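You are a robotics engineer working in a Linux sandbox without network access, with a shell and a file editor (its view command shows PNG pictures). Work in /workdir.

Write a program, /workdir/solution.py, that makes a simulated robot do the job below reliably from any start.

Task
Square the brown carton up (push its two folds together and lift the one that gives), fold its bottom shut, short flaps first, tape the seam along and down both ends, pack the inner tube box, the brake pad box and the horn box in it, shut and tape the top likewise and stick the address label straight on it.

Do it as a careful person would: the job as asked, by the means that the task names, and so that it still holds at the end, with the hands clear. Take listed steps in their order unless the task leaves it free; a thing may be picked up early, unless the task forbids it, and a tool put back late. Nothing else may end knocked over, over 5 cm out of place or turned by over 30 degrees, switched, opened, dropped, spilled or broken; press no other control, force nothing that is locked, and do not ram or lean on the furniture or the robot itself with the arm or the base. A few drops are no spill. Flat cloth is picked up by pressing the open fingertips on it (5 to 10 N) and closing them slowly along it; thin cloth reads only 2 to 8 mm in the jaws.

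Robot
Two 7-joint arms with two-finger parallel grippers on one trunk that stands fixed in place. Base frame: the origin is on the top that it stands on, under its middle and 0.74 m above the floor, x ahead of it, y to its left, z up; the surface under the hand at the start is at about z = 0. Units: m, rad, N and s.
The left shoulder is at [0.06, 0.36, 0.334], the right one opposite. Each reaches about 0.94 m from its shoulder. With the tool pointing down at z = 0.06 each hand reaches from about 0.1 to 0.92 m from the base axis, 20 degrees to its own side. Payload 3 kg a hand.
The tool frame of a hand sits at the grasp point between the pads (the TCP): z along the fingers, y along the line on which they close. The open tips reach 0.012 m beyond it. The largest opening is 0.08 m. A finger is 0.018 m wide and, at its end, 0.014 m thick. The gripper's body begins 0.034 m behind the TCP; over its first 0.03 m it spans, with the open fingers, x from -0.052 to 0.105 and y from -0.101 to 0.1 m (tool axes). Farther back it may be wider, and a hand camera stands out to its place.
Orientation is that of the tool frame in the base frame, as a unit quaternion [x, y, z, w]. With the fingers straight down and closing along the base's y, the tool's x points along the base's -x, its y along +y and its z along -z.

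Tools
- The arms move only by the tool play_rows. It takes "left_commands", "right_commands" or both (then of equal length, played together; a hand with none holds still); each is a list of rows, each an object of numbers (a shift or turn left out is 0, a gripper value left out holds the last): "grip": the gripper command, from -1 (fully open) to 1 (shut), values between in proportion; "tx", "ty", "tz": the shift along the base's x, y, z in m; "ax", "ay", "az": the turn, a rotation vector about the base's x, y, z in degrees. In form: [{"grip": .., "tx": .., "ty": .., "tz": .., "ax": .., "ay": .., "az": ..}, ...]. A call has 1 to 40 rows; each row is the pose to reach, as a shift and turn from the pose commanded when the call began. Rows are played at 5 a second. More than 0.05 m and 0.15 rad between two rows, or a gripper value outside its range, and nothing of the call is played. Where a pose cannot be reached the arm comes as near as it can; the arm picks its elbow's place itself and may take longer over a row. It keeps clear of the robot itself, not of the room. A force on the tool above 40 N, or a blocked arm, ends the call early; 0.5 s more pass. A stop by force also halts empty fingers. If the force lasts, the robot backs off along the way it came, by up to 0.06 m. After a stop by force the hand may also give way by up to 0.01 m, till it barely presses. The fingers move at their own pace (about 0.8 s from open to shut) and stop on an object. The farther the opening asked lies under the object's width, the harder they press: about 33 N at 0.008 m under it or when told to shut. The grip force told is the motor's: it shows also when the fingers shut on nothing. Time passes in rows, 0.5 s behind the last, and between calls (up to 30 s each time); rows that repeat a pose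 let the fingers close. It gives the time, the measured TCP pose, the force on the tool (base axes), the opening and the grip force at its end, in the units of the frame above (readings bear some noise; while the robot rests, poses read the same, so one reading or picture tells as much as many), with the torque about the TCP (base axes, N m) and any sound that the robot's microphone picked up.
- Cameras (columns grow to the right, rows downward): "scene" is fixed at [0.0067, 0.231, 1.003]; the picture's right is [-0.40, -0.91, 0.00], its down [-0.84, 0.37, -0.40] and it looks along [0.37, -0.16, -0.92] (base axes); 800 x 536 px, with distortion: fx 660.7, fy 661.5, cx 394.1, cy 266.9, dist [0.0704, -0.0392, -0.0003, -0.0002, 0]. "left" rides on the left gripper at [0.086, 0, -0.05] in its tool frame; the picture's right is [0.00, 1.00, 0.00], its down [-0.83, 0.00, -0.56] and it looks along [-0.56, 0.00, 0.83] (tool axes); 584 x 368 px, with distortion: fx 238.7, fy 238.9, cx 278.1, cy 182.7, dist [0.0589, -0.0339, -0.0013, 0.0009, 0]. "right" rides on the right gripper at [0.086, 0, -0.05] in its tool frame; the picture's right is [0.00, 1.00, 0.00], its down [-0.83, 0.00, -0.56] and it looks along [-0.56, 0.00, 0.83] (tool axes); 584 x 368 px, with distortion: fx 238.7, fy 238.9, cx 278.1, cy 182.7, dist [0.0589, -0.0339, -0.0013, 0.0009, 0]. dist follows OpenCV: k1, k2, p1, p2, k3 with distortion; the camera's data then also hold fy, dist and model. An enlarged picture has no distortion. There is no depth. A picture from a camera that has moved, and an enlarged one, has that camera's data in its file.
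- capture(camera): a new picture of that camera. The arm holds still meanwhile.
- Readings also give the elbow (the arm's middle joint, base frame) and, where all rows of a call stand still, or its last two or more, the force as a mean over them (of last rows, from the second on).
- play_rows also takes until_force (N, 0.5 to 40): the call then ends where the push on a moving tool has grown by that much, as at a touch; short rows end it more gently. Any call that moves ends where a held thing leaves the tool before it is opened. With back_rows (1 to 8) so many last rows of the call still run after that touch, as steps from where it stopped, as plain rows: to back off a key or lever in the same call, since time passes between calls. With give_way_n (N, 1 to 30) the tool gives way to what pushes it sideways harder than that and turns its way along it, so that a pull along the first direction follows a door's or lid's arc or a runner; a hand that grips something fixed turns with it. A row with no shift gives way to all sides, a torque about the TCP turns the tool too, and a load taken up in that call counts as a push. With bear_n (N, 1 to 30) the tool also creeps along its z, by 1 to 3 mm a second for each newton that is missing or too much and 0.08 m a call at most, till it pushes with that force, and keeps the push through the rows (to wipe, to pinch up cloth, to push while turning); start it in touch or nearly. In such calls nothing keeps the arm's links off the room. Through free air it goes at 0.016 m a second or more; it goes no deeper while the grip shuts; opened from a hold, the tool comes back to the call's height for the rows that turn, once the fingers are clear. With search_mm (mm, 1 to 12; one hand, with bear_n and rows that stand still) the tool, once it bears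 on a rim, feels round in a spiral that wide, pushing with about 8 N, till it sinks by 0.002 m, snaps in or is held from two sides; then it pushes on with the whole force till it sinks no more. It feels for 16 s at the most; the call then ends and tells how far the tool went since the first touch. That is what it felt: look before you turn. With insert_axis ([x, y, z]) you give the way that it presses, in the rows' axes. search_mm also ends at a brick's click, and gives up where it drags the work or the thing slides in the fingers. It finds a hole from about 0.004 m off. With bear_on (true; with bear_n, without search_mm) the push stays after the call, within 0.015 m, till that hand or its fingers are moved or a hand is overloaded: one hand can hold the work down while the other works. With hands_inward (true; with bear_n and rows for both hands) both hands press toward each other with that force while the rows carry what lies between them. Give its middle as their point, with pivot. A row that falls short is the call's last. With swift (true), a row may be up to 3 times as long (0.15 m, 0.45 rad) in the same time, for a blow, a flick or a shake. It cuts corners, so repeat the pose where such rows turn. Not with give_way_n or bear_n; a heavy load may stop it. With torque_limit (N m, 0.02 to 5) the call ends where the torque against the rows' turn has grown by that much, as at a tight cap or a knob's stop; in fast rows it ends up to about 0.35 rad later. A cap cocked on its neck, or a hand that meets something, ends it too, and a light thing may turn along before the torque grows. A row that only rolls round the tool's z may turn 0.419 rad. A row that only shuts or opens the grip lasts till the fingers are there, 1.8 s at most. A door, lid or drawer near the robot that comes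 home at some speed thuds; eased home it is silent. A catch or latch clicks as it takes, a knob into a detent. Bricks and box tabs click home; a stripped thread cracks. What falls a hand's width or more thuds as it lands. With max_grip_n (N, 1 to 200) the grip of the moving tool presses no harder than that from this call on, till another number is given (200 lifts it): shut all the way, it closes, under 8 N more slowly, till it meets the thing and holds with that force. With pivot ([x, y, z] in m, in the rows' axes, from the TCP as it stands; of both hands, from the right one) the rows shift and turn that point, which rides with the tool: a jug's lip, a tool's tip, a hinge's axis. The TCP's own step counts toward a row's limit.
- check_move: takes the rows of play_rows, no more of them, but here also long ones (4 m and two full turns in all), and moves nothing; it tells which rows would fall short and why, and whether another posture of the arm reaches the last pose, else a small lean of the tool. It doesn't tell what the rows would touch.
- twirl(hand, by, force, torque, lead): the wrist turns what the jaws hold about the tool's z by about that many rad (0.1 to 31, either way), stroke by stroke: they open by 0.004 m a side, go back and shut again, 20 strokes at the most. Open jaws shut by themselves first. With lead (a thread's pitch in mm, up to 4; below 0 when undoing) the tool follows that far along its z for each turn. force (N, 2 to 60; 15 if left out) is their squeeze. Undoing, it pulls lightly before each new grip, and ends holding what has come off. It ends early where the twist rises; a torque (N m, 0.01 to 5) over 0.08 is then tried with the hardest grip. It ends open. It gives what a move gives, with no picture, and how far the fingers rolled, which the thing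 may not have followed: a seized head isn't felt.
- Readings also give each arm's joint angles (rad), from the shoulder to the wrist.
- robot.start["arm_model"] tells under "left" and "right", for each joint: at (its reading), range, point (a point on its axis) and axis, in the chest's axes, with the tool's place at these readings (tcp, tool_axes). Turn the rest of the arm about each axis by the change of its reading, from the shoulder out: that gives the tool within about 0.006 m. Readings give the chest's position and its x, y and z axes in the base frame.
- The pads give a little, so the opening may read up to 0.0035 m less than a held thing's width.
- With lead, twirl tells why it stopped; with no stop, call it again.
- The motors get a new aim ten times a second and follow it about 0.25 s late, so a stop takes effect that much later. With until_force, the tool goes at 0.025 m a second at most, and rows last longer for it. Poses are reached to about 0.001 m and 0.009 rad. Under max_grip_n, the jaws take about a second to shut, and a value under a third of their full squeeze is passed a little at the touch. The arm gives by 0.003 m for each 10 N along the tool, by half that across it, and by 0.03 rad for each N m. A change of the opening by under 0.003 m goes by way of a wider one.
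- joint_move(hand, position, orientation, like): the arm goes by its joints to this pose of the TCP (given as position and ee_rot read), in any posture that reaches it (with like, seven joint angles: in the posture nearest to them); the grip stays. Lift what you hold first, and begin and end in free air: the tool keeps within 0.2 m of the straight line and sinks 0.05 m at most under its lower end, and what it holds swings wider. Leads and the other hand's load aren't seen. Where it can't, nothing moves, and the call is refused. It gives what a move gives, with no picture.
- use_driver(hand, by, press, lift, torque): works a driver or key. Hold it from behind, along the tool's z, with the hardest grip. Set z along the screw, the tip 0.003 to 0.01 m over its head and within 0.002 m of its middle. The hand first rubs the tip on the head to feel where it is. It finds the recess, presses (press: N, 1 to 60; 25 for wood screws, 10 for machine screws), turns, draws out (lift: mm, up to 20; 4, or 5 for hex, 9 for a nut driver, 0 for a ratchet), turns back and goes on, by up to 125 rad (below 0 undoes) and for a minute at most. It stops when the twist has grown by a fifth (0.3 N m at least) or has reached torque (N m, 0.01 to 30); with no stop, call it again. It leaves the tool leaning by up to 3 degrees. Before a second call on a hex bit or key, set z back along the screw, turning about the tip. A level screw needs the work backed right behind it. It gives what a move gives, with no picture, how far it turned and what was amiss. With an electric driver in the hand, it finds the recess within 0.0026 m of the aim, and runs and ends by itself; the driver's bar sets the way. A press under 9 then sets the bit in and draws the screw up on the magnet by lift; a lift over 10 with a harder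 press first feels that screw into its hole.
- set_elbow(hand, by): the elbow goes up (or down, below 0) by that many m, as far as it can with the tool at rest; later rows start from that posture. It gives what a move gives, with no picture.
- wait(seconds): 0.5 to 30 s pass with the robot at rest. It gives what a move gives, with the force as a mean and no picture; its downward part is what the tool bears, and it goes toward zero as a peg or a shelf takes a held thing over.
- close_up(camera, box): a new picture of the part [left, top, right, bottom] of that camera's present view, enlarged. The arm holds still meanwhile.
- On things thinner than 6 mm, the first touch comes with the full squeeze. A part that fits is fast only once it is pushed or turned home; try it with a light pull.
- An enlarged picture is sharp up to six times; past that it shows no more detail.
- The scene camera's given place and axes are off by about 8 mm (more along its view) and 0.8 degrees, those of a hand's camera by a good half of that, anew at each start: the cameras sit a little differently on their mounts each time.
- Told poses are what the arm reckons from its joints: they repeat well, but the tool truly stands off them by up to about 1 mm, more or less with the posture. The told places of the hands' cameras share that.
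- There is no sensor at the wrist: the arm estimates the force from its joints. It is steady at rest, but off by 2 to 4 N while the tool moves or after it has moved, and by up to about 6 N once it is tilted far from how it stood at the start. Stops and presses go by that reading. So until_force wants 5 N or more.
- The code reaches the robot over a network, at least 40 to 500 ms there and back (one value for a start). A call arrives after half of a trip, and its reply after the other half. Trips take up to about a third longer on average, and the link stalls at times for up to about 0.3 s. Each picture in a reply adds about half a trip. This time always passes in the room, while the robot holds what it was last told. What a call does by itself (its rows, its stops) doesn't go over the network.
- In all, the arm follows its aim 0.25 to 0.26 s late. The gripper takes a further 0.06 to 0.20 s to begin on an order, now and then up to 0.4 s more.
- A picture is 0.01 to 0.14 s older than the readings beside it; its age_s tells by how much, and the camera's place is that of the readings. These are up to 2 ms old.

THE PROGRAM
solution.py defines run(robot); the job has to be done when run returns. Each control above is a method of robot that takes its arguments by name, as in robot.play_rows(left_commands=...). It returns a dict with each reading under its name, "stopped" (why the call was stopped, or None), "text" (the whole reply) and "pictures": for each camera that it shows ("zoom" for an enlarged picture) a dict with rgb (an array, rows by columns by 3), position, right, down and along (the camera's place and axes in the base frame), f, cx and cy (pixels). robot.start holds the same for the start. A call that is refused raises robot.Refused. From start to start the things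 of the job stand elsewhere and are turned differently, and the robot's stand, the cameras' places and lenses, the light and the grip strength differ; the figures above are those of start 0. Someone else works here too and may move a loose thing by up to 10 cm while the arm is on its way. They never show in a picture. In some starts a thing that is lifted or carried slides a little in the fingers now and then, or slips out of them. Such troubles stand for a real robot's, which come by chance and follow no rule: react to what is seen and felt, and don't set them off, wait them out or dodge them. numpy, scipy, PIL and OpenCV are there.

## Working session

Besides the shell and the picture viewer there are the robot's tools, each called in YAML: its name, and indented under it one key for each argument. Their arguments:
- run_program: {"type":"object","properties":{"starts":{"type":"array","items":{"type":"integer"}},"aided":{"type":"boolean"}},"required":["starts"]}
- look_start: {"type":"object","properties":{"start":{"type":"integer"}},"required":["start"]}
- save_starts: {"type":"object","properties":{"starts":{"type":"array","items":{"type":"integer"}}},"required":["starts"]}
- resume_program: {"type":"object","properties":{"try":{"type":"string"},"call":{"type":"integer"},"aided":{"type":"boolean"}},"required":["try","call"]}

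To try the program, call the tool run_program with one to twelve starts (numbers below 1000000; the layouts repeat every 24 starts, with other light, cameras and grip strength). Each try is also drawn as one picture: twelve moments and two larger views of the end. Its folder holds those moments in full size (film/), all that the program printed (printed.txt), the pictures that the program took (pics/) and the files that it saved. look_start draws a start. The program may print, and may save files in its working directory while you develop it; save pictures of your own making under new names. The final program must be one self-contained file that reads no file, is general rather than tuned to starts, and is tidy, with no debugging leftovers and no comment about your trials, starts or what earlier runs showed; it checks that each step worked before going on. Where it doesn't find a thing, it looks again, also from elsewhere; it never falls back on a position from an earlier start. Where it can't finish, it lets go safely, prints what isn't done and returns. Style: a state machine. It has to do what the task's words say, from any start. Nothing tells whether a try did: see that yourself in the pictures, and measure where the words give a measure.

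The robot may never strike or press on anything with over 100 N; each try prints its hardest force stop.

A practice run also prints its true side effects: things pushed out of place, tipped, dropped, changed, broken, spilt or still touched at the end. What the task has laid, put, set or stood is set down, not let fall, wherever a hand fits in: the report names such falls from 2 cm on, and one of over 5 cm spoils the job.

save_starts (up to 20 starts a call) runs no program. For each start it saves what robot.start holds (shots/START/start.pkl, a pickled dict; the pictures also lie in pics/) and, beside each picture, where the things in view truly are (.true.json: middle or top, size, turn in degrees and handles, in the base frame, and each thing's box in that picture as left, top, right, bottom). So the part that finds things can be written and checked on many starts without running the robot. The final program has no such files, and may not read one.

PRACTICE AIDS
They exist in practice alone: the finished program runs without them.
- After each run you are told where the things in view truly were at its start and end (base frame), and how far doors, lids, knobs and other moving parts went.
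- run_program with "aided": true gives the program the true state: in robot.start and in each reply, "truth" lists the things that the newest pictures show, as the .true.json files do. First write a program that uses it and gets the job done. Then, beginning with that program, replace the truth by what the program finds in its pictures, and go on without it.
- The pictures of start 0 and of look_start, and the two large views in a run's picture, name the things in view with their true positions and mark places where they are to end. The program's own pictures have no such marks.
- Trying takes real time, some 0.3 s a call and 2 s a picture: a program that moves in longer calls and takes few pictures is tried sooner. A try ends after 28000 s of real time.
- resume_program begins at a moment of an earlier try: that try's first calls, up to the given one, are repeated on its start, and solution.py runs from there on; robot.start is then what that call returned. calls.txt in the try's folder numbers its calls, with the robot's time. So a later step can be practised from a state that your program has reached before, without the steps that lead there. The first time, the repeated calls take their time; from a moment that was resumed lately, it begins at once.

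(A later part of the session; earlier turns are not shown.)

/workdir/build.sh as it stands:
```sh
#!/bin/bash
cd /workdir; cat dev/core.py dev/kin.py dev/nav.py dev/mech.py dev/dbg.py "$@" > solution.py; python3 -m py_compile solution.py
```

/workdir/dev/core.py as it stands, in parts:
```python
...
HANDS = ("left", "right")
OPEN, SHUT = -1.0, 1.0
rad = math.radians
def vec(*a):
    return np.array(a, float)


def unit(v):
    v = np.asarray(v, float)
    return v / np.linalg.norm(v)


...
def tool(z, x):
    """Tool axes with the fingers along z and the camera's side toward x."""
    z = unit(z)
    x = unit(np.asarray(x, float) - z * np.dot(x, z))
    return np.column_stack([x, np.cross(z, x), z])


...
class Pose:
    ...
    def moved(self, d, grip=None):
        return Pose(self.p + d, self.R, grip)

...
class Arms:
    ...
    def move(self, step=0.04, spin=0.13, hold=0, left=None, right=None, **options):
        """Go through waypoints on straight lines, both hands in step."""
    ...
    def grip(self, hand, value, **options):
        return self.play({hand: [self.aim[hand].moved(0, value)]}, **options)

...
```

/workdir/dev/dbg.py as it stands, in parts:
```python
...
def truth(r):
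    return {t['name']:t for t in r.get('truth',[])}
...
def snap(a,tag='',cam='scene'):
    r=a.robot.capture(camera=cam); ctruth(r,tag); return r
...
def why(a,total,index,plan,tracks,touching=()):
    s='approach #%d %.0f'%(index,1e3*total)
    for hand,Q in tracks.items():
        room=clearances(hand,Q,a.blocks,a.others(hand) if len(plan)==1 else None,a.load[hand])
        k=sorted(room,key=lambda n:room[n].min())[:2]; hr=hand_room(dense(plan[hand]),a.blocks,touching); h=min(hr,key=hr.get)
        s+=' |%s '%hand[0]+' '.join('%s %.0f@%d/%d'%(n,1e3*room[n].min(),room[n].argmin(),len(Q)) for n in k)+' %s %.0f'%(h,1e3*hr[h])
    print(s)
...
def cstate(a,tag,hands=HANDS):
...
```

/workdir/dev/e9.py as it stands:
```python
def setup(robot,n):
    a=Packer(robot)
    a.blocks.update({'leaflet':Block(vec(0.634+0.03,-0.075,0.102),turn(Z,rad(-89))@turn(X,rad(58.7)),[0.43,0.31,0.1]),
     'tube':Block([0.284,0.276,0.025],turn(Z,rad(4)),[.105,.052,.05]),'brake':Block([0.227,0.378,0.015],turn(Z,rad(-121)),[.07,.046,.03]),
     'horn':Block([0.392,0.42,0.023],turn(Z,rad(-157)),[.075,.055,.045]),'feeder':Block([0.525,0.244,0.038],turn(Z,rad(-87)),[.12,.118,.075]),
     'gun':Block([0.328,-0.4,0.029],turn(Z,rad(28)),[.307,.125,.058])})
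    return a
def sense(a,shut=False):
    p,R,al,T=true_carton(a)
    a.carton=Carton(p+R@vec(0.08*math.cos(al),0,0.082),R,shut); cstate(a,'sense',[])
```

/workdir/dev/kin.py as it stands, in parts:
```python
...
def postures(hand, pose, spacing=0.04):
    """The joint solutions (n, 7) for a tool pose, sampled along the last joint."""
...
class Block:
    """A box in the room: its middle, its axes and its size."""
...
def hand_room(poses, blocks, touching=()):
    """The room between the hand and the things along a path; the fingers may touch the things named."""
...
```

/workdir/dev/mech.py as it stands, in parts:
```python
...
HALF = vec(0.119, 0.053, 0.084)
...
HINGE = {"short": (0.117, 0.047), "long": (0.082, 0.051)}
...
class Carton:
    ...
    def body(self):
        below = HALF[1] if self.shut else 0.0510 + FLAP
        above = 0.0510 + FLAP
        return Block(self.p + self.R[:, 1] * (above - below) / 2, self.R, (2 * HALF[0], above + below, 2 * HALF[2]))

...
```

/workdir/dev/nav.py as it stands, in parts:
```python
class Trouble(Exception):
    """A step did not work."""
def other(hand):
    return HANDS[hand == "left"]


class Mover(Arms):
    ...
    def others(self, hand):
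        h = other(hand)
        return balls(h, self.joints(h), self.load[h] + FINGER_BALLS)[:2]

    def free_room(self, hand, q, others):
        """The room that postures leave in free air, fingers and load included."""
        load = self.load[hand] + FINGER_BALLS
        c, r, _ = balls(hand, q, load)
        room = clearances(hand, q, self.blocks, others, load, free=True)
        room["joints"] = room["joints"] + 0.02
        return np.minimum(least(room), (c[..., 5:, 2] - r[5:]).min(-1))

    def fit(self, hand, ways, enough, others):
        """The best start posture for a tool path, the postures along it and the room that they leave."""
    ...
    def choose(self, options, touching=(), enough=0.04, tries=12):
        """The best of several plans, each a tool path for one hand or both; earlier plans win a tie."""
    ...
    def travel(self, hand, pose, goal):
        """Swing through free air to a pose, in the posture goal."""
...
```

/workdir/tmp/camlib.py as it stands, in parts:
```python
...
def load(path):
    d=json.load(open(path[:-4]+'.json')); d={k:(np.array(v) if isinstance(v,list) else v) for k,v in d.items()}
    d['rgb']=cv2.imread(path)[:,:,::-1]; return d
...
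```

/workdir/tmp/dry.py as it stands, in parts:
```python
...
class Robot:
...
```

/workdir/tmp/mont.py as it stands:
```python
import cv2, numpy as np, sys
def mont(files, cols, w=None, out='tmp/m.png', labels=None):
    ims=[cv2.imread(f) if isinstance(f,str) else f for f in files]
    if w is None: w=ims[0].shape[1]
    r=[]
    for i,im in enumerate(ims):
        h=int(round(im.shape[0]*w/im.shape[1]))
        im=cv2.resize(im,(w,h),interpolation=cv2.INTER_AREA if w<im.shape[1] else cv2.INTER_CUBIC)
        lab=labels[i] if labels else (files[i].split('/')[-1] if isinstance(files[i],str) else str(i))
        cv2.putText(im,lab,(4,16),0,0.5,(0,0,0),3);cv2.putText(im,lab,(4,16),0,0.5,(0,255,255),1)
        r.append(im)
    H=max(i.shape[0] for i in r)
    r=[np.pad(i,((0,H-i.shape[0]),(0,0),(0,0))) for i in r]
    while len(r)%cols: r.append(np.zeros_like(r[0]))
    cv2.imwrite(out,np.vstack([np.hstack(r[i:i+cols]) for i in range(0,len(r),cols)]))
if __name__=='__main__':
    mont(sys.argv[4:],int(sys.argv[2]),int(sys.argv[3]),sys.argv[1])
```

```bash
cd /workdir && cat dev/e8.py dev/e9.py dev/x1.py; cat runs/024_start12/calls.txt; cat tmp/dry.py
```

```text
def tip(edge,out,tilt,x):
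    """Shut fingers whose inner bottom edge lies at edge, leaning by tilt toward out."""
    R=tool(-Z*math.cos(tilt)-out*math.sin(tilt),x)
    return Pose(edge-R@vec(-0.009*np.sign(out@x),0,0.012),R,SHUT)
def main(robot):
    a=Mover(robot); blocks_from_truth(a)
    t=truth(a.reply)['brown carton']; c=vec(*t['centre'][:2],0); e1=turn(Z,rad(t['yaw']))@X
    shift=0.14; c=c-0.02*np.cross(Z,e1)
    def poses(deg,d,zl,tl,dz=0):
        al=rad(deg); s=shift*(1-math.cos(min(al,rad(90))))
        L=c+(s-0.115)*e1; K=L+0.23*e1
        off=-0.004*math.sin(al)*(deg>45)+max(0,zl-0.006)/math.tan(al)
        return tip(L+(d+off)*e1+zl*Z,-e1,rad(tl),-e1),tip(K+(0.16*math.cos(al)-d)*e1+(0.003+dz+0.16*math.sin(al))*Z,e1,rad(8),-e1)
    l0,r0=poses(2,-0.01,0.0035,8)
    plan=[(2,.007,.0035,8),(6,.007,.0035,8),(12,.007,.0035,8),(20,.005,.0035,8),(30,.003,.0035,8),(40,.002,.0035,8),(50,.002,.004,12),(60,.002,.008,20),(70,.002,.016,28),(80,.002,.026,36),(90,.002,.036,42),(96,.002,.044,46)]
    W=[poses(*p) for p in plan]
    over=[poses(d,0,.04,40,dz)[1] for d,dz in ((100,-.001),(110,0),(120,.001),(130,.002),(140,.003))]
    a.grip('left',SHUT); a.grip('right',SHUT)
    a.approach('right',[[r0.moved(0.1*Z),r0]+[w[1] for w in W]+over])
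    a.approach('left',[[l0.moved(0.1*Z),l0]+[w[0] for w in W]],need=-0.02)
    a.move(left=[l0.moved(0.02*Z),l0],right=[r0.moved(0.02*Z),r0],step=0.02,hold=2); snap(a)
    for p,(l,r) in zip(plan,W):
        a.move(left=l,right=r,step=0.003 if p[0]<5 else 0.006,hold=2); cstate(a,'al%d'%p[0])
    snap(a)
    a.move(right=over[0],left=a.aim['left'].moved(-0.01*e1+0.003*Z),step=0.004,hold=2); cstate(a,'100')
    a.move(left=a.aim['left'].moved(-0.15*e1+0.15*Z),step=0.03); cstate(a,'left off')
    for r in over[1:]:
        a.move(right=r,step=0.006,hold=2); cstate(a,'over')
    snap(a)
    for d in (130,120,110,100,90,80):
        a.move(right=poses(d,-0.003,.04,40,0.008)[1],step=0.006,hold=2); cstate(a,'back%d'%d)
    a.move(right=a.aim['right'].moved(0.05*e1+0.05*Z),hold=10); cstate(a,'end'); snap(a)
def setup(robot,n):
    a=Packer(robot)
    a.blocks.update({'leaflet':Block(vec(0.634+0.03,-0.075,0.102),turn(Z,rad(-89))@turn(X,rad(58.7)),[0.43,0.31,0.1]),
     'tube':Block([0.284,0.276,0.025],turn(Z,rad(4)),[.105,.052,.05]),'brake':Block([0.227,0.378,0.015],turn(Z,rad(-121)),[.07,.046,.03]),
     'horn':Block([0.392,0.42,0.023],turn(Z,rad(-157)),[.075,.055,.045]),'feeder':Block([0.525,0.244,0.038],turn(Z,rad(-87)),[.12,.118,.075]),
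     'gun':Block([0.328,-0.4,0.029],turn(Z,rad(28)),[.307,.125,.058])})
    return a
def sense(a,shut=False):
    p,R,al,T=true_carton(a)
    a.carton=Carton(p+R@vec(0.08*math.cos(al),0,0.082),R,shut); cstate(a,'sense',[])
def main(robot):
    a=setup(robot,12); sense(a)
    a.carry(a.carton.standing((0.28,0.0),np.column_stack([-Y,-Z,np.cross(-Y,-Z)])))
    sense(a)
1 1.5 s play_rows
2 3.2 s play_rows
3 6.3 s joint_move
4 9.2 s joint_move
5 11.4 s play_rows
6 11.6 s capture
7 14.1 s play_rows
8 15.7 s play_rows
9 17.4 s play_rows
10 19.4 s play_rows
11 21.5 s play_rows
12 23.5 s play_rows
13 25.4 s play_rows
14 27.4 s play_rows
15 29.5 s play_rows
16 31.4 s play_rows
17 33.4 s play_rows
18 35.1 s play_rows
19 35.4 s capture
20 37.2 s play_rows
21 39.6 s play_rows
22 41.7 s play_rows
23 43.9 s play_rows
24 46.0 s play_rows
25 48.2 s play_rows
26 48.4 s capture
27 50.9 s play_rows
28 53.1 s play_rows
29 55.2 s play_rows
30 57.5 s play_rows
31 59.7 s play_rows
32 61.0 s play_rows
33 64.2 s play_rows
34 64.4 s capture
35 64.8 s capture
36 66.3 s play_rows
37 67.7 s play_rows
38 74.8 s joint_move
39 77.4 s joint_move
40 78.9 s play_rows
41 81.0 s play_rows
42 82.8 s play_rows
43 88.8 s play_rows
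44 90.7 s play_rows
45 92.3 s play_rows
46 93.6 s play_rows
47 93.8 s capture
"""Kinematic dry run of solution.py: python3 tmp/dry.py START"""
import sys,pickle,json,glob,numpy as np
g={'__name__':'sol'}; exec(compile(open('/workdir/solution.py').read(),'solution.py','exec'),g)
Rot=g['Rot']; Pose=g['Pose']
GUNS={}
class Robot:
    class Refused(Exception): pass
    dry_=True
    def __init__(s,n,log=None,call=None):
        s.start=pickle.load(open('/workdir/shots/%d/start.pkl'%n,'rb')); T={}
        for f in glob.glob('/workdir/shots/%d/pics/*.true.json'%n):
            for t in json.load(open(f))['things']: T[t['name']]=t
        s.start['truth']=list(T.values())
        if log: s.start.update(pickle.load(open(log+'/log.pkl','rb'))[call][2])
        s.q={h:np.array(s.start[h+'_joint angles']) for h in g['HANDS']}; s.t=0; s.w={h:.08 for h in s.q}
        s.cmd={h:g['forward'](h,s.q[h]) for h in s.q}
    def rep(s,**k):
        r=dict(s.start); r.update(stopped=None,text='',clock=s.t)
        for h in s.q:
            P=g['forward'](h,s.q[h]); r[h+'_position']=P.p.tolist(); r[h+'_ee_rot']=Rot.from_matrix(P.R).as_quat().tolist(); r[h+'_joint angles']=s.q[h].tolist(); r[h+'_width']=s.w[h]
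        r.update(k); return r
    def play_rows(s,left_commands=None,right_commands=None,swift=False,**o):
        extra={}
        for h,rows in (('left',left_commands),('right',right_commands)):
            if not rows: continue
            assert len(rows)<=40
            c=s.cmd[h]; last=c
            for i,r in enumerate(rows):
                P=Pose(c.p+[r.get(k,0) for k in ('tx','ty','tz')],Rot.from_rotvec(np.radians([r.get(k,0) for k in ('ax','ay','az')])).as_matrix()@c.R)
                k=3 if swift else 1
                if np.linalg.norm(P.p-last.p)>0.05*k or np.linalg.norm(g['rotvec'](P.R@last.R.T))>0.15*k: raise s.Refused('row too long')
                q=g['follow'](h,s.q[h][None],[P])[0,0]
                if (q>g['JOINT_HI']).any() or (q<g['JOINT_LO']-[0,0,0,0,0,.376,0]).any():
                    extra[h+' hand out of reach']='row %d %s'%(i,np.round(q,2)); last=g['forward'](h,s.q[h]); break
                s.q[h]=q; last=P
                if 'grip' in r: s.w[h]=max(0.022*(r['grip']>0.9),(1-r['grip'])*.04)
            s.cmd[h]=last
        s.t+=0.2*len(left_commands or right_commands)+.5
        return s.rep(**extra)
    def joint_move(s,hand,position,orientation,like=None):
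        P=Pose(position,Rot.from_quat(orientation).as_matrix()); Q=g['postures'](hand,P,0.01); like=s.q[hand] if like is None else like
        s.q[hand]=Q[np.linalg.norm(Q-like,axis=1).argmin()]; s.cmd[hand]=P; s.t+=3; return s.rep()
    def __getattr__(s,n): return lambda **k:s.rep()
if __name__=='__main__':
    g['run'](Robot(int(sys.argv[1]),*([sys.argv[2],int(sys.argv[3])] if len(sys.argv)>2 else [])))
```

```bash
cd /workdir && ls runs/024_start12 runs/024_start12/film runs/024_start12/pics; cat runs/024_start12/printed.txt; python3 -c "
import pickle
L=pickle.load(open('runs/024_start12/log.pkl','rb'))
print(len(L))
for t in L[-1][2]['truth']: print(t)
"
```

```text
runs/024_start12:
calls.txt
film
film.png
log.pkl
pics
printed.txt
solution.py

runs/024_start12/film:
00_0s.png
01_11s.png
02_17s.png
03_30s.png
04_35s.png
05_48s.png
06_55s.png
07_64s.png
08_65s.png
09_81s.png
10_89s.png
11_94s.png

runs/024_start12/pics:
045_scene.json
045_scene.png
046_scene.json
046_scene.png
061_scene.json
061_scene.png
sense t=64 p=[ 0.364 -0.12  0.002] e1=[-0.07 -1.  -0. ] e2=[ 1.  -0.07 -0. ] al=87  
approach #8 20 |l self 25@19/27 joints 41@26/27 hand at carton -3 |r carton -37@23/27 joints 20@4/27 hand at carton -83
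near t=79 Fl=[-1 -1 2] Fr=[ 0 3 -1] p=[ 0.364 -0.12  0.002] e1=[-0.07 -1.  -0. ] e2=[ 1.  -0.07 -0. ] al=87  
clamp t=81 Fl=[-1 7 2] Fr=[ 0 -5 -1] p=[ 0.364 -0.12  0.002] e1=[-0.07 -1.  0. ] e2=[ 1.  -0.07 0. ] al=88  
lift t=83 Fl=[-1 6 0] Fr=[ 0 -3 -4] p=[ 0.364 -0.116 0.023] e1=[-0.07 -1.  -0. ] e2=[ 1.  -0.07 -0. ] al=86  
turned t=89 Fl=[0 4 0] Fr=[ 0 -3 -1] p=[0.201 0.019 0.149] e1=[ 0.01 -1.  -0. ] e2=[ 0.03 0.01 -1. ] al=81  
down t=91 Fl=[-1 6 0] Fr=[ 0 -2 1] p=[0.2  0.019 0.132] e1=[ 0.01 -1.  -0. ] e2=[ 0.01 0.  -1. ] al=81  
off t=92 Fl=[-2 -1 0] Fr=[-1 4 -1] p=[0.2  0.019 0.132] e1=[ 0.01 -1.  -0. ] e2=[ 0. 0. -1.] al=80  
sense t=94 p=[0.2  0.019 0.132] e1=[ 0.01 -1.  -0. ] e2=[ 0. 0. -1.] al=80  
14
{'name': 'brown carton', 'centre': [0.2, 0.019, 0.132], 'size': [0.23, 0.101, 0.004], 'yaw': -89.0, 'tilt': 90, 'foot_top_z': [0.081, 0.182]}
{'name': 'inner tube box', 'centre': [0.284, 0.276, 0.025], 'size': [0.105, 0.052, 0.05], 'yaw': 4.0, 'tilt': 0, 'foot_top_z': [0.0, 0.05]}
{'name': 'brown carton inside', 'top': [0.282, 0.02, 0.176], 'size': [0.218, 0.148], 'yaw': -89.0}
{'name': 'brake pad box', 'centre': [0.227, 0.378, 0.015], 'size': [0.07, 0.046, 0.03], 'yaw': -121.0, 'tilt': 0, 'foot_top_z': [0.0, 0.03]}
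{'name': 'horn box', 'centre': [0.392, 0.42, 0.023], 'size': [0.075, 0.055, 0.045], 'yaw': -157.0, 'tilt': 0, 'foot_top_z': [0.0, 0.045]}
{'name': 'address label', 'centre': [0.499, 0.243, 0.075], 'size': [0.076, 0.114, 0.0], 'yaw': -87.0, 'tilt': 0, 'foot_top_z': [0.075, 0.076]}
{'name': 'brown carton left bottom flap', 'centre': [0.281, 0.124, 0.219], 'handles': [[0.306, 0.12, 0.251]], 'moves': 'turns', 'axis': [0.99, -0.15, 0.0], 'pivot': [0.281, 0.124, 0.178], 'now': 0.0, 'shut_open': [90.0, 0.0]}
{'name': 'brown carton right bottom flap', 'centre': [0.282, -0.11, 0.219], 'handles': [[0.257, -0.106, 0.251]], 'moves': 'turns', 'axis': [-0.99, 0.15, 0.0], 'pivot': [0.282, -0.11, 0.178], 'now': 0.0, 'shut_open': [90.0, 0.0]}
{'name': 'brown carton left wall', 'centre': [0.281, 0.124, 0.132], 'moves': 'turns', 'axis': [0.0, 0.0, 1.0], 'pivot': [0.359, 0.11, 0.132], 'now': 80.5, 'shut_open': [90.0, 0.0]}
{'name': 'brown carton right wall', 'centre': [0.282, -0.11, 0.132], 'moves': 'turns', 'axis': [0.0, 0.0, 1.0], 'pivot': [0.203, -0.095, 0.132], 'now': 80.5, 'shut_open': [90.0, 0.0]}
{'name': 'brown carton back bottom flap', 'centre': [0.362, -0.005, 0.223], 'handles': [[0.363, -0.042, 0.255]], 'moves': 'turns', 'axis': [0.01, -1.0, 0.0], 'pivot': [0.362, -0.005, 0.182], 'now': 0.0, 'shut_open': [90.0, 0.0]}
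{'name': 'brown carton left top flap', 'centre': [0.281, 0.124, 0.044], 'handles': [[0.281, 0.124, 0.012]], 'moves': 'turns', 'axis': [-0.99, 0.15, 0.0], 'pivot': [0.281, 0.124, 0.085], 'now': 0.0, 'shut_open': [90.0, 0.0]}
{'name': 'brown carton right top flap', 'centre': [0.282, -0.11, 0.044], 'handles': [[0.282, -0.11, 0.012]], 'moves': 'turns', 'axis': [0.99, -0.15, 0.0], 'pivot': [0.282, -0.11, 0.085], 'now': -0.0, 'shut_open': [90.0, 0.0]}
{'name': 'brown carton back wall', 'centre': [0.362, -0.005, 0.132], 'moves': 'turns', 'axis': [0.0, 0.0, 1.0], 'pivot': [0.362, -0.12, 0.132], 'now': 99.5, 'shut_open': [90.0, 0.0]}
{'name': 'brown carton front bottom flap', 'centre': [0.201, 0.019, 0.223], 'handles': [[0.2, 0.057, 0.255]], 'moves': 'turns', 'axis': [-0.01, 1.0, 0.0], 'pivot': [0.2, 0.019, 0.182], 'now': 0.2, 'shut_open': [90.0, 0.0]}
{'name': 'brown carton back top flap', 'centre': [0.362, -0.005, 0.04], 'handles': [[0.362, -0.005, 0.008]], 'moves': 'turns', 'axis': [-0.01, 1.0, 0.0], 'pivot': [0.362, -0.005, 0.081], 'now': 0.0, 'shut_open': [90.0, 0.0]}
```

View /workdir/start0/pics/000_scene.png

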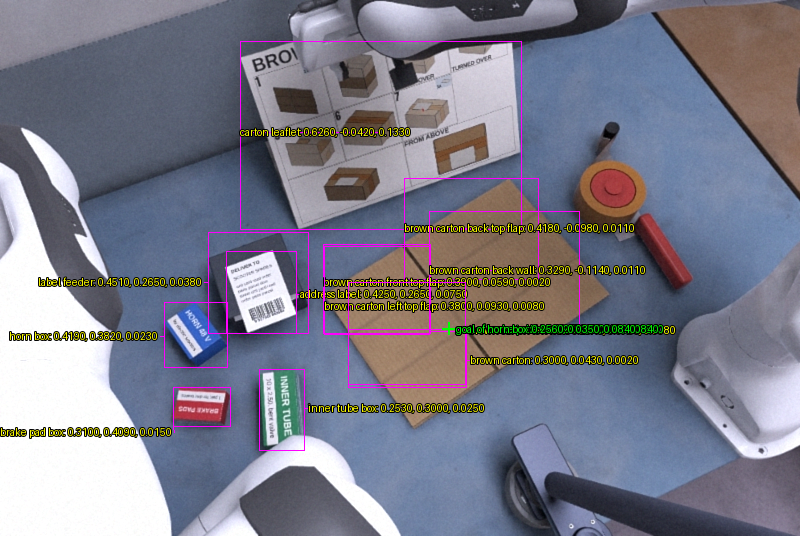

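View /workdir/runs/024_start12/film/11_94s.png

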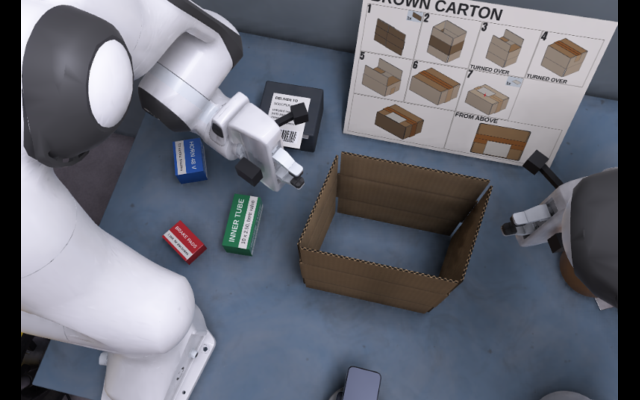

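```bash
cd /workdir && ls runs/003_start0/pics runs/004_start22/pics | head -50; ls pics
```

```text
runs/003_start0/pics:
000_left.json
000_left.png
000_right.json
000_right.png
000_scene.json
000_scene.png
001_zoom.json
001_zoom.png
002_zoom.json
002_zoom.png
003_zoom.json
003_zoom.png
004_zoom.json
004_zoom.png
006_right.json
006_right.png
007_zoom.json
007_zoom.png
008_zoom.json
008_zoom.png
009_zoom.json
009_zoom.png

runs/004_start22/pics:
000_left.json
000_left.png
000_right.json
000_right.png
000_scene.json
000_scene.png
005_right.json
005_right.png
006_zoom.json
006_zoom.png
009_right.json
009_right.png
010_zoom.json
010_zoom.png
012_right.json
012_right.png
013_zoom.json
013_zoom.png
016_right.json
016_right.png
017_zoom.json
017_zoom.png
020_right.json
020_right.png
021_zoom.json
```

```bash
cd /workdir && python3 tmp/mont.py tmp/m.png 2 700 runs/003_start0/pics/007_zoom.png runs/003_start0/pics/008_zoom.png runs/003_start0/pics/009_zoom.png runs/003_start0/pics/006_right.png
```

```text
(no output)
```

View /workdir/tmp/m.png

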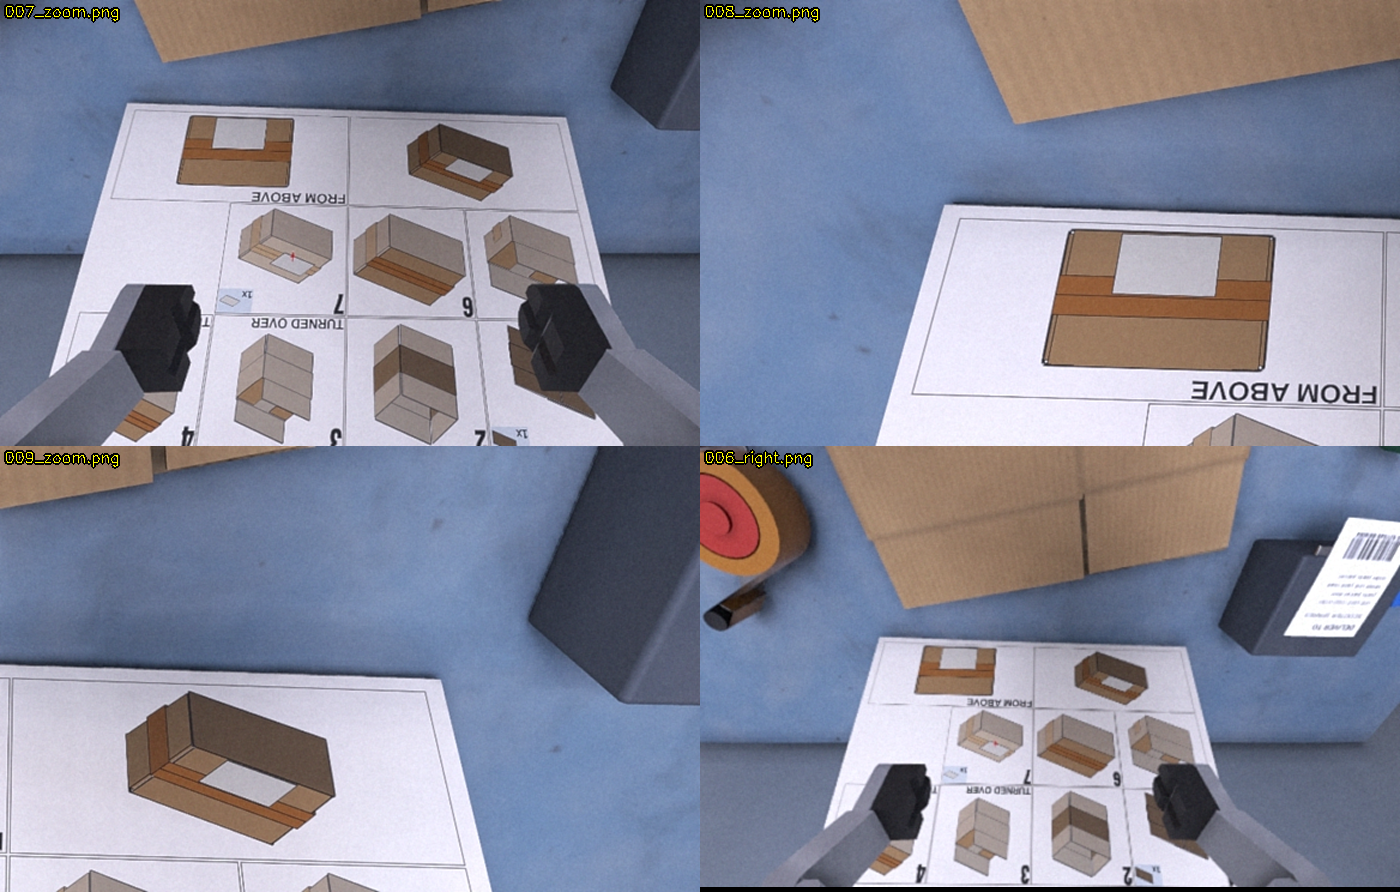

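```bash
cd /workdir && cat > dev/x2.py <<'EOF'
def touch(point,n,R,grip=SHUT):
    """Shut fingers with axes R whose tip touches point on a face with normal n."""
    l=-R.T@n
    return Pose(point-R@vec(0.009*np.clip(l[0]*6,-1,1),0.014*np.clip(l[1]*6,-1,1),0.012),R,grip)
def on_flap(h,o,deg,r,R,off=0.002):
    s=rad(deg); n=o*math.cos(s)+Z*math.sin(s)
    return touch(h+r*(Z*math.cos(s)-o*math.sin(s))+off*n,n,R)
def flap_of(a,name):
    t=truth(a.reply)['brown carton %s flap'%name]; h=vec(*t['pivot']); o=np.cross(Z,t['axis'])
    if o@(h-a.carton.p)<0: o=-o
    return h,unit(o)
def main(robot):
    a=setup(robot,12); sense(a); a.blocks['carton']=a.carton.body()
    a.grip('right',SHUT); a.grip('left',SHUT)
    h,o=flap_of(a,'right bottom'); v=np.cross(Z,o)
    opts=[]
    for sg in (1,-1):
        R=lambda t:tool(-Z*math.cos(rad(t))-o*math.sin(rad(t)),sg*v)
        W=[on_flap(h,o,-25,.05,R(60))]+[on_flap(h,o,d,r,R(t)) for d,r,t in ((0,.045,60),(20,.04,60),(40,.035,55),(60,.032,50),(75,.03,45),(90,.03,45))]
        opts.append({'right':[W[0].moved(0.05*o+0.05*Z)]+W})
    b=a.blocks.pop('carton'); room,plan,tr=a.choose(opts); a.blocks['carton']=b; why(a,room,opts.index(plan),plan,tr)
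    W=plan['right']; a.travel('right',W[0],tr['right'][0])
    for w in W[1:]:
        a.move(right=w,step=0.008,hold=2); cstate(a,'in',['right'])
    snap(a)
    for w in W[-2:0:-2]:
        a.move(right=w,step=0.008,hold=2); cstate(a,'out',['right'])
    a.move(right=W[0],hold=5); cstate(a,'off',[])
    h,o=flap_of(a,'back bottom'); v=np.cross(Z,o); opts=[]
    for x in (v,-v,o,-o):
        R=lambda t:tool(-Z*math.cos(rad(t))-o*math.sin(rad(t)),x)
        W=[on_flap(h,o,d,.065,R(20)) for d in (-20,0,6,12,20,30)]
        opts.append({'left':[W[0].moved(0.07*Z)]+W})
    b=a.blocks.pop('carton'); room,plan,tr=a.choose(opts); a.blocks['carton']=b; why(a,room,opts.index(plan),plan,tr)
    W=plan['left']; a.travel('left',W[0],tr['left'][0])
    for w in W[1:]:
        a.move(left=w,step=0.008,hold=2); cstate(a,'in',['left'])
    snap(a)
    a.move(left=W[1],step=0.008,hold=2); cstate(a,'out',['left'])
    a.move(left=W[0])
EOF
./build.sh dev/e9.py dev/x2.py && python3 tmp/dry.py 12 runs/024_start12 13
```

```text
sense t=0 p=[0.2  0.019 0.132] e1=[ 0.01 -1.  -0. ] e2=[ 0. 0. -1.] al=80  
CRASH ValueError('None is not in list') [('main', 706)]
```

```bash
cd /workdir && cat > tmp/t1.py <<'EOF'
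import sys; sys.argv=['x']
exec(open('/workdir/tmp/dry.py').read().split("if __name__")[0])
globals().update(g)
r=Robot(12,'runs/024_start12',13); a=setup(r,12); sense(a)
h,o=flap_of(a,'right bottom'); v=np.cross(Z,o); print(h,o)
for sg in (1,-1):
  for T in ((60,60,55,50,45,45),(45,)*6,(30,)*6):
    R=lambda t:tool(-Z*math.cos(rad(t))-o*math.sin(rad(t)),sg*v)
    W=[on_flap(h,o,-25,.05,R(T[0]))]+[on_flap(h,o,d,r,R(t)) for (d,r),t in zip(((0,.045),(20,.04),(40,.035),(60,.032),(75,.03),(90,.03)),T)]
    W=[W[0].moved(0.05*o+0.05*Z)]+W
    print(sg,T[0],[len(postures('right',w)) for w in W], a.fit('right',W,0.04,None)[1], {k:round(x,3) for k,x in hand_room(W,a.blocks).items() if x<.05})
EOF
python3 tmp/t1.py
```

```text
sense t=0 p=[0.2  0.019 0.132] e1=[ 0.01 -1.  -0. ] e2=[ 0. 0. -1.] al=80  
[ 0.282 -0.11   0.178] [-0.15  -0.989  0.   ]
1 60 [0, 92, 126, 134, 142, 144, 147, 145] -1.0 {}
1 45 [0, 0, 0, 88, 140, 146, 147, 145] -1.0 {}
1 30 [0, 0, 0, 4, 12, 32, 50, 56] -1.0 {}
-1 60 [0, 68, 98, 108, 125, 137, 143, 141] -1.0 {}
-1 45 [0, 0, 0, 76, 136, 147, 143, 141] -1.0 {}
-1 30 [0, 0, 0, 0, 12, 28, 48, 58] -1.0 {}
```

```bash
cd /workdir && cat > dev/flaps.py <<'EOF'


def touch(point, n, R, grip=SHUT):
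    """Shut fingers with axes R whose tip touches point on a face with normal n."""
    toward = np.clip(-6 * R.T @ n, -1, 1)
    return Pose(point - R @ vec(0.009 * toward[0], 0.014 * toward[1], 0.012), R, grip)


def lean(out, tilt, x):
    return tool(-Z * math.cos(rad(tilt)) - out * math.sin(rad(tilt)), x)


def on_flap(hinge, out, angle, r, R, face=1):
    """Fingers on a flap's outer face (or -1, its inner one), the flap folded in by angle degrees."""
    c, s = math.cos(rad(angle)), math.sin(rad(angle))
    n = face * (out * c + Z * s)
    return touch(hinge + r * (Z * c - out * s) + 0.002 * n, n, R)


class Folder(Packer):
    def hinge(self, kind, out):
        return self.carton.p + out * HINGE[kind][0] + Z * HINGE[kind][1]

    def axes(self):
        u = self.carton.R[:, 0] * -np.sign(self.carton.R[1, 0])
        return u, np.cross(Z, u)

    def work(self, options, **limits):
        """Go to the start of the best plan for work on the carton itself."""
        whole = self.blocks["carton"]
        self.blocks["carton"] = Block(self.carton.p - 0.02 * Z, self.carton.R, 2 * HALF)
        room, plan, tracks = self.choose(options, ("carton",), **limits)
        if plan: why(self, room, options.index(plan), plan, tracks, ("carton",))
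        self.blocks["carton"] = whole
        if room < 0:
            raise Trouble("it is out of reach")
        for hand in sorted(plan, key=lambda h: -self.free_room(h, tracks[h][0], self.others(h))):
            self.travel(hand, plan[hand][0], tracks[hand][0])
        return plan

    def spread_long(self):
        u, v = self.axes()
        options = []
        for near, cams, tilt in itertools.product(HANDS, ((1, 1), (-1, 1)), (12, 20)):
            plan = {}
            for hand, out, cam in ((near, -v, cams[0]), (other(near), v, cams[1])):
                h, R = self.hinge("long", out), lean(out, tilt, cam * out)
                arc = [on_flap(h, out, a, 0.06, R, -1) for a in (12, 0, -20, -40, -60, -80, -100)]
                plan[hand] = [arc[0].moved(0.07 * Z)] + arc + [arc[-3], arc[-4].moved(0.06 * Z)]
            options.append(plan)
        return self.work(options)

    def fold_short(self):
        u, v = self.axes()
        options = []
        for cam, tilt in itertools.product((1, -1), (15, 8, 22)):
            plan = {}
            for hand, out in (("left", -u), ("right", u)):
                h, R = self.hinge("short", out), lean(out, tilt, cam * out)
                arc = [on_flap(h, out, a, r, R) for a, r in
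                       ((-20, .06), (0, .058), (20, .054), (40, .05), (60, .045), (75, .04), (90, .037), (105, .035), (120, .035), (132, .035))]
                plan[hand] = [arc[0].moved(0.07 * Z)] + arc + [arc[-4], arc[-4].moved(0.13 * Z)]
            options.append(plan)
        return self.work(options)
EOF
sed -i '1a import itertools' dev/core.py
cat > dev/x2.py <<'EOF'
def steps(a,plan,tag,lo=1,hi=None,step=0.008,shots=()):
    for i in range(lo,hi or len(plan['left'])):
        a.move(**{h:w[i] for h,w in plan.items()},step=step if np.linalg.norm(plan['left'][i].p-plan['left'][i-1].p)<.04 else .02,hold=2); cstate(a,'%s%d'%(tag,i))
        if i in shots: snap(a)
def main(robot):
    a=Folder(robot); a.blocks=setup(robot,12).blocks; sense(a); a.blocks['carton']=a.carton.body()
    a.grip('right',SHUT); a.grip('left',SHUT)
    steps(a,a.spread_long(),'sp')
    a.blocks['carton'].size[2]+=.11
    sense(a)
    steps(a,a.fold_short(),'sh',shots=(8,))
    sense(a)
EOF
./build.sh dev/flaps.py dev/e9.py dev/x2.py && python3 tmp/dry.py 12 runs/024_start12 13 | cut -c1-200 | grep -v '^s[ph][0-9]'
```

```text
sense t=0 p=[0.2  0.019 0.132] e1=[ 0.01 -1.  -0. ] e2=[ 0. 0. -1.] al=80  
approach #7 40 |r self 46@0/13 pole 56@8/13 hand at carton 78 |l self 64@8/13 joints 117@8/13 hand at carton 78
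sense t=27 p=[0.2  0.019 0.132] e1=[ 0.01 -1.  -0. ] e2=[ 0. 0. -1.] al=80  
approach #1 26 |l joints 27@2/17 self 73@2/17 hand at carton 36 |r self 26@11/17 joints 27@2/17 hand at carton 36
 C[0.2, 0.019, 0.132] yaw-89.0 tilt90 sz[0.23, 0.101, 0.004] lBf=0 rBf=0 lw=80 rw=80 bBf=0 ltf=0 rtf=0 bw=99 fBf=0 btf=0
sense t=51 p=[0.2  0.019 0.132] e1=[ 0.01 -1.  -0. ] e2=[ 0. 0. -1.] al=80  
```

resume_program:
  try: "runs/024_start12"
  call: 47
  aided: true

```text
start 12: the program ran to its end; ended at 159 s after 35 calls; force stops 0; side effects: none; picture: runs/025_start12/film.png
truly, at the start (base frame, m): brown carton middle [0.371, 0.019, 0.002], turned -94.0 degrees; inner tube box middle [0.284, 0.276, 0.025], turned 4.0 degrees; brown carton inside top [0.327, 0.022, 0.084], turned -94.0 degrees; brake pad box middle [0.227, 0.378, 0.015], turned -121.0 degrees; horn box middle [0.392, 0.42, 0.023], turned -157.0 degrees; address label middle [0.499, 0.243, 0.075], turned -87.0 degrees; carton leaflet middle [0.634, -0.075, 0.133], turned -89.0 degrees; brown carton front top flap middle [0.462, 0.014, 0.002], turned to 0.0 degrees (shut 90.0, open 0.0); brown carton left top flap middle [0.461, 0.049, 0.008], turned to 0.0 degrees (shut 90.0, open 0.0); brown carton back top flap middle [0.452, -0.146, 0.011], turned to 0.0 degrees (shut 90.0, open 0.0); brown carton left wall middle [0.373, 0.054, 0.008], turned to 2.0 degrees (shut 90.0, open 0.0); brown carton back wall middle [0.361, -0.14, 0.011], turned to 178.0 degrees (shut 90.0, open 0.0); label feeder middle [0.525, 0.244, 0.038], turned -87.0 degrees; brown carton left bottom flap middle [0.286, 0.06, 0.008], turned to 0.0 degrees (shut 90.0, open 0.0); brown carton front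 bottom flap middle [0.28, 0.025, 0.002], turned to 0.0 degrees (shut 90.0, open 0.0); brown carton back bottom flap middle [0.27, -0.134, 0.011], turned to 0.0 degrees (shut 90.0, open 0.0)
truly, at the end (base frame, m): brown carton middle [0.199, 0.009, 0.132], turned -90.0 degrees; inner tube box middle [0.284, 0.276, 0.025], turned 4.0 degrees; brown carton inside top [0.281, 0.008, 0.176], turned -90.0 degrees; brake pad box middle [0.227, 0.378, 0.015], turned -121.0 degrees; horn box middle [0.392, 0.42, 0.023], turned -157.0 degrees; address label middle [0.499, 0.243, 0.075], turned -87.0 degrees; brown carton right bottom flap middle [0.281, -0.075, 0.195], turned to 66.4 degrees (shut 90.0, open 0.0); brown carton left bottom flap middle [0.28, 0.083, 0.192], turned to 70.2 degrees (shut 90.0, open 0.0); brown carton back bottom flap middle [0.394, 0.001, 0.208], turned to -50.6 degrees (shut 90.0, open 0.0); brown carton front bottom flap middle [0.168, 0.009, 0.208], turned to -50.1 degrees (shut 90.0, open 0.0); brown carton left wall middle [0.282, 0.122, 0.132], turned to 87.6 degrees (shut 90.0, open 0.0); brown carton right wall middle [0.28, -0.112, 0.132], turned to 87.6 degrees (shut 90.0, open 0.0); brown carton back wall middle [0.362, 0.001, 0.132], turned to 92.4 degrees (shut 90.0, open 0.0); brown carton left top flap middle [0.282, 0.122, 0.044], turned to 0.0 degrees (shut 90.0, open 0.0); brown carton right top flap middle [0.279, -0.112, 0.044], turned to -0.0 degrees (shut 90.0, open 0.0); brown carton back top flap middle [0.362, 0.001, 0.04], turned to 0.7 degrees (shut 90.0, open 0.0)
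truly, parts that move: brown carton front top flap turns from 90 (shut) to 0 (open) degrees: 0 at the start, 0 to 1.5 on the way, 0.5 at the end; brown carton left top flap turns from 90 (shut) to 0 (open) degrees: 0 at the start, 0 to 0 on the way, 0 at the end; brown carton back top flap turns from 90 (shut) to 0 (open) degrees: 0 at the start, 0 to 0.8 on the way, 0.7 at the end; brown carton left wall turns from 90 (shut) to 0 (open) degrees: 2 at the start, 2 to 88 on the way, 87.6 at the end; brown carton back wall turns from 90 (shut) to 0 (open) degrees: 178 at the start, 92 to 178 on the way, 92.4 at the end; brown carton left bottom flap turns from 90 (shut) to 0 (open) degrees: 0 at the start, 0 to 132.8 on the way, 70.2 at the end; brown carton front bottom flap turns from 90 (shut) to 0 (open) degrees: 0 at the start, -98 to 0.2 on the way, -50.1 at the end; brown carton back bottom flap turns from 90 (shut) to 0 (open) degrees: 0 at the start, -98.9 to 0 on the way, -50.6 at the end
5 t=123 Fl=[-5 -1 5] Fr=[4 1 4] p=[0.201 0.018 0.131] e1=[-0.01 -1.  -0. ] e2=[-0. 0. -1.] al=82 bB=-59 fB=-58 
sp6 t=125 Fl=[-4 0 4] Fr=[3 1 6] p=[0.201 0.018 0.131] e1=[-0.01 -1.  -0. ] e2=[ 0. 0. -1.] al=82 bB=-78 fB=-78 
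sp7 t=127 Fl=[-3 -2 5] Fr=[2 2 6] p=[0.201 0.018 0.131] e1=[-0.01 -1.  -0. ] e2=[ 0. 0. -1.] al=83 bB=-99 fB=-98 
sp8 t=128 Fl=[ 0 -1 2] Fr=[ 1 -1 0] p=[0.201 0.018 0.132] e1=[-0.01 -1.  -0. ] e2=[ 0. 0. -1.] al=82 bB=-60 fB=-60 
sp9 t=130 Fl=[ 0 -1 0] Fr=[ 0 -1 0] p=[0.201 0.018 0.132] e1=[-0.01 -1.  -0. ] e2=[ 0. 0. -1.] al=82 bB=-51 fB=-50 
sense t=130 p=[0.201 0.018 0.132] e1=[-0.01 -1.  -0. ] e2=[ 0. 0. -1.] al=82 bB=-51 fB=-50 
approach #1 25 |l joints 30@2/17 self 74@9/17 hand at carton 36 |r joints 25@2/17 self 27@11/17 hand at carton 36
sh1 t=139 Fl=[ 0 -1 0] Fr=[2 0 2] p=[0.201 0.018 0.132] e1=[-0.01 -1.  0. ] e2=[-0. -0. -1.] al=82 bB=-51 fB=-50 
sh2 t=141 Fl=[0 0 2] Fr=[1 1 0] p=[0.2  0.018 0.132] e1=[-0.01 -1.  0. ] e2=[-0. -0. -1.] al=82 bB=-51 fB=-50 
sh3 t=143 Fl=[-2 3 6] Fr=[ 3 -4 5] p=[0.201 0.018 0.131] e1=[-0.02 -1.  0. ] e2=[-0. 0. -1.] al=83 bB=-51 fB=-50 lB=19 rB=19 
sh4 t=144 Fl=[-2 1 7] Fr=[2 0 6] p=[0.2  0.018 0.131] e1=[-0.02 -1.  0. ] e2=[ 0. -0. -1.] al=83 bB=-51 fB=-50 lB=38 rB=38 
sh5 t=146 Fl=[-3 -1 8] Fr=[4 3 8] p=[0.2  0.018 0.131] e1=[-0.02 -1.  -0. ] e2=[-0. 0. -1.] al=83 bB=-51 fB=-50 lB=58 rB=57 
sh6 t=148 Fl=[-1 -3 7] Fr=[4 2 5] p=[0.2  0.018 0.131] e1=[-0.02 -1.  -0. ] e2=[-0. 0. -1.] al=83 bB=-51 fB=-50 lB=74 rB=73 
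sh7 t=149 Fl=[ 3 9 11] Fr=[-3 -8 8] p=[0.2  0.01 0.131] e1=[-0.02 -1.  -0. ] e2=[ 0. 0. -1.] al=87 bB=-51 fB=-50 lB=85 rB=85 
sh8 t=151 Fl=[1 2 7] Fr=[ 0 -1 4] p=[0.199 0.009 0.131] e1=[-0.02 -1.  -0. ] e2=[ 0. 0. -1.] al=88 bB=-51 fB=-50 lB=103 rB=101 
 C[0.2, 0.009, 0.131] yaw-91.0 tilt90 sz[0.23, 0.101, 0.004] rBf=101 lBf=103 lw=87 rw=87 bw=92 bBf=-50 fBf=-50 ltf=0 rtf=0 btf=0
sh9 t=153 Fl=[ 1 -1 7] Fr=[1 2 5] p=[0.2  0.009 0.131] e1=[-0.01 -1.  -0. ] e2=[ 0. 0. -1.] al=87 bB=-51 fB=-50 lB=120 rB=115 
sh10 t=154 Fl=[ 1 -2 6] Fr=[0 4 5] p=[0.199 0.009 0.131] e1=[-0.01 -1.  -0. ] e2=[ 0. -0. -1.] al=87 bB=-51 fB=-50 lB=133 rB=126 
sh11 t=156 Fl=[-1 2 2] Fr=[3 0 2] p=[0.199 0.009 0.131] e1=[-0.01 -1.  -0. ] e2=[ 0. 0. -1.] al=88 bB=-51 fB=-50 lB=91 rB=90 
sh12 t=159 Fl=[-1 0 0] Fr=[ 2 1 -1] p=[0.199 0.009 0.132] e1=[-0.01 -1.  -0. ] e2=[ 0. 0. -1.] al=88 bB=-51 fB=-50 lB=70 rB=66 
sense t=159 p=[0.199 0.009 0.132] e1=[-0.01 -1.  -0. ] e2=[ 0. 0. -1.] al=88 bB=-51 fB=-50 lB=70 rB=66
```

```bash
cd /workdir && ls runs/025_start12/film runs/025_start12/pics; tail -3 runs/025_start12/calls.txt; python3 tmp/mont.py tmp/m.png 2 600 runs/025_start12/film/09* runs/025_start12/film/10* runs/025_start12/film/11* $(ls runs/025_start12/pics/*scene.png | tail -1)
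```

```text
runs/025_start12/film:
00_64s.png
01_75s.png
02_89s.png
03_94s.png
04_103s.png
05_110s.png
06_123s.png
07_131s.png
08_139s.png
09_148s.png
10_159s.png
11_159s.png

runs/025_start12/pics:
063_scene.json
063_scene.png
064_scene.json
064_scene.png
087_scene.json
087_scene.png
100_scene.json
100_scene.png
105_scene.json
105_scene.png
80 156.1 s play_rows
81 158.6 s play_rows
82 158.9 s capture
```

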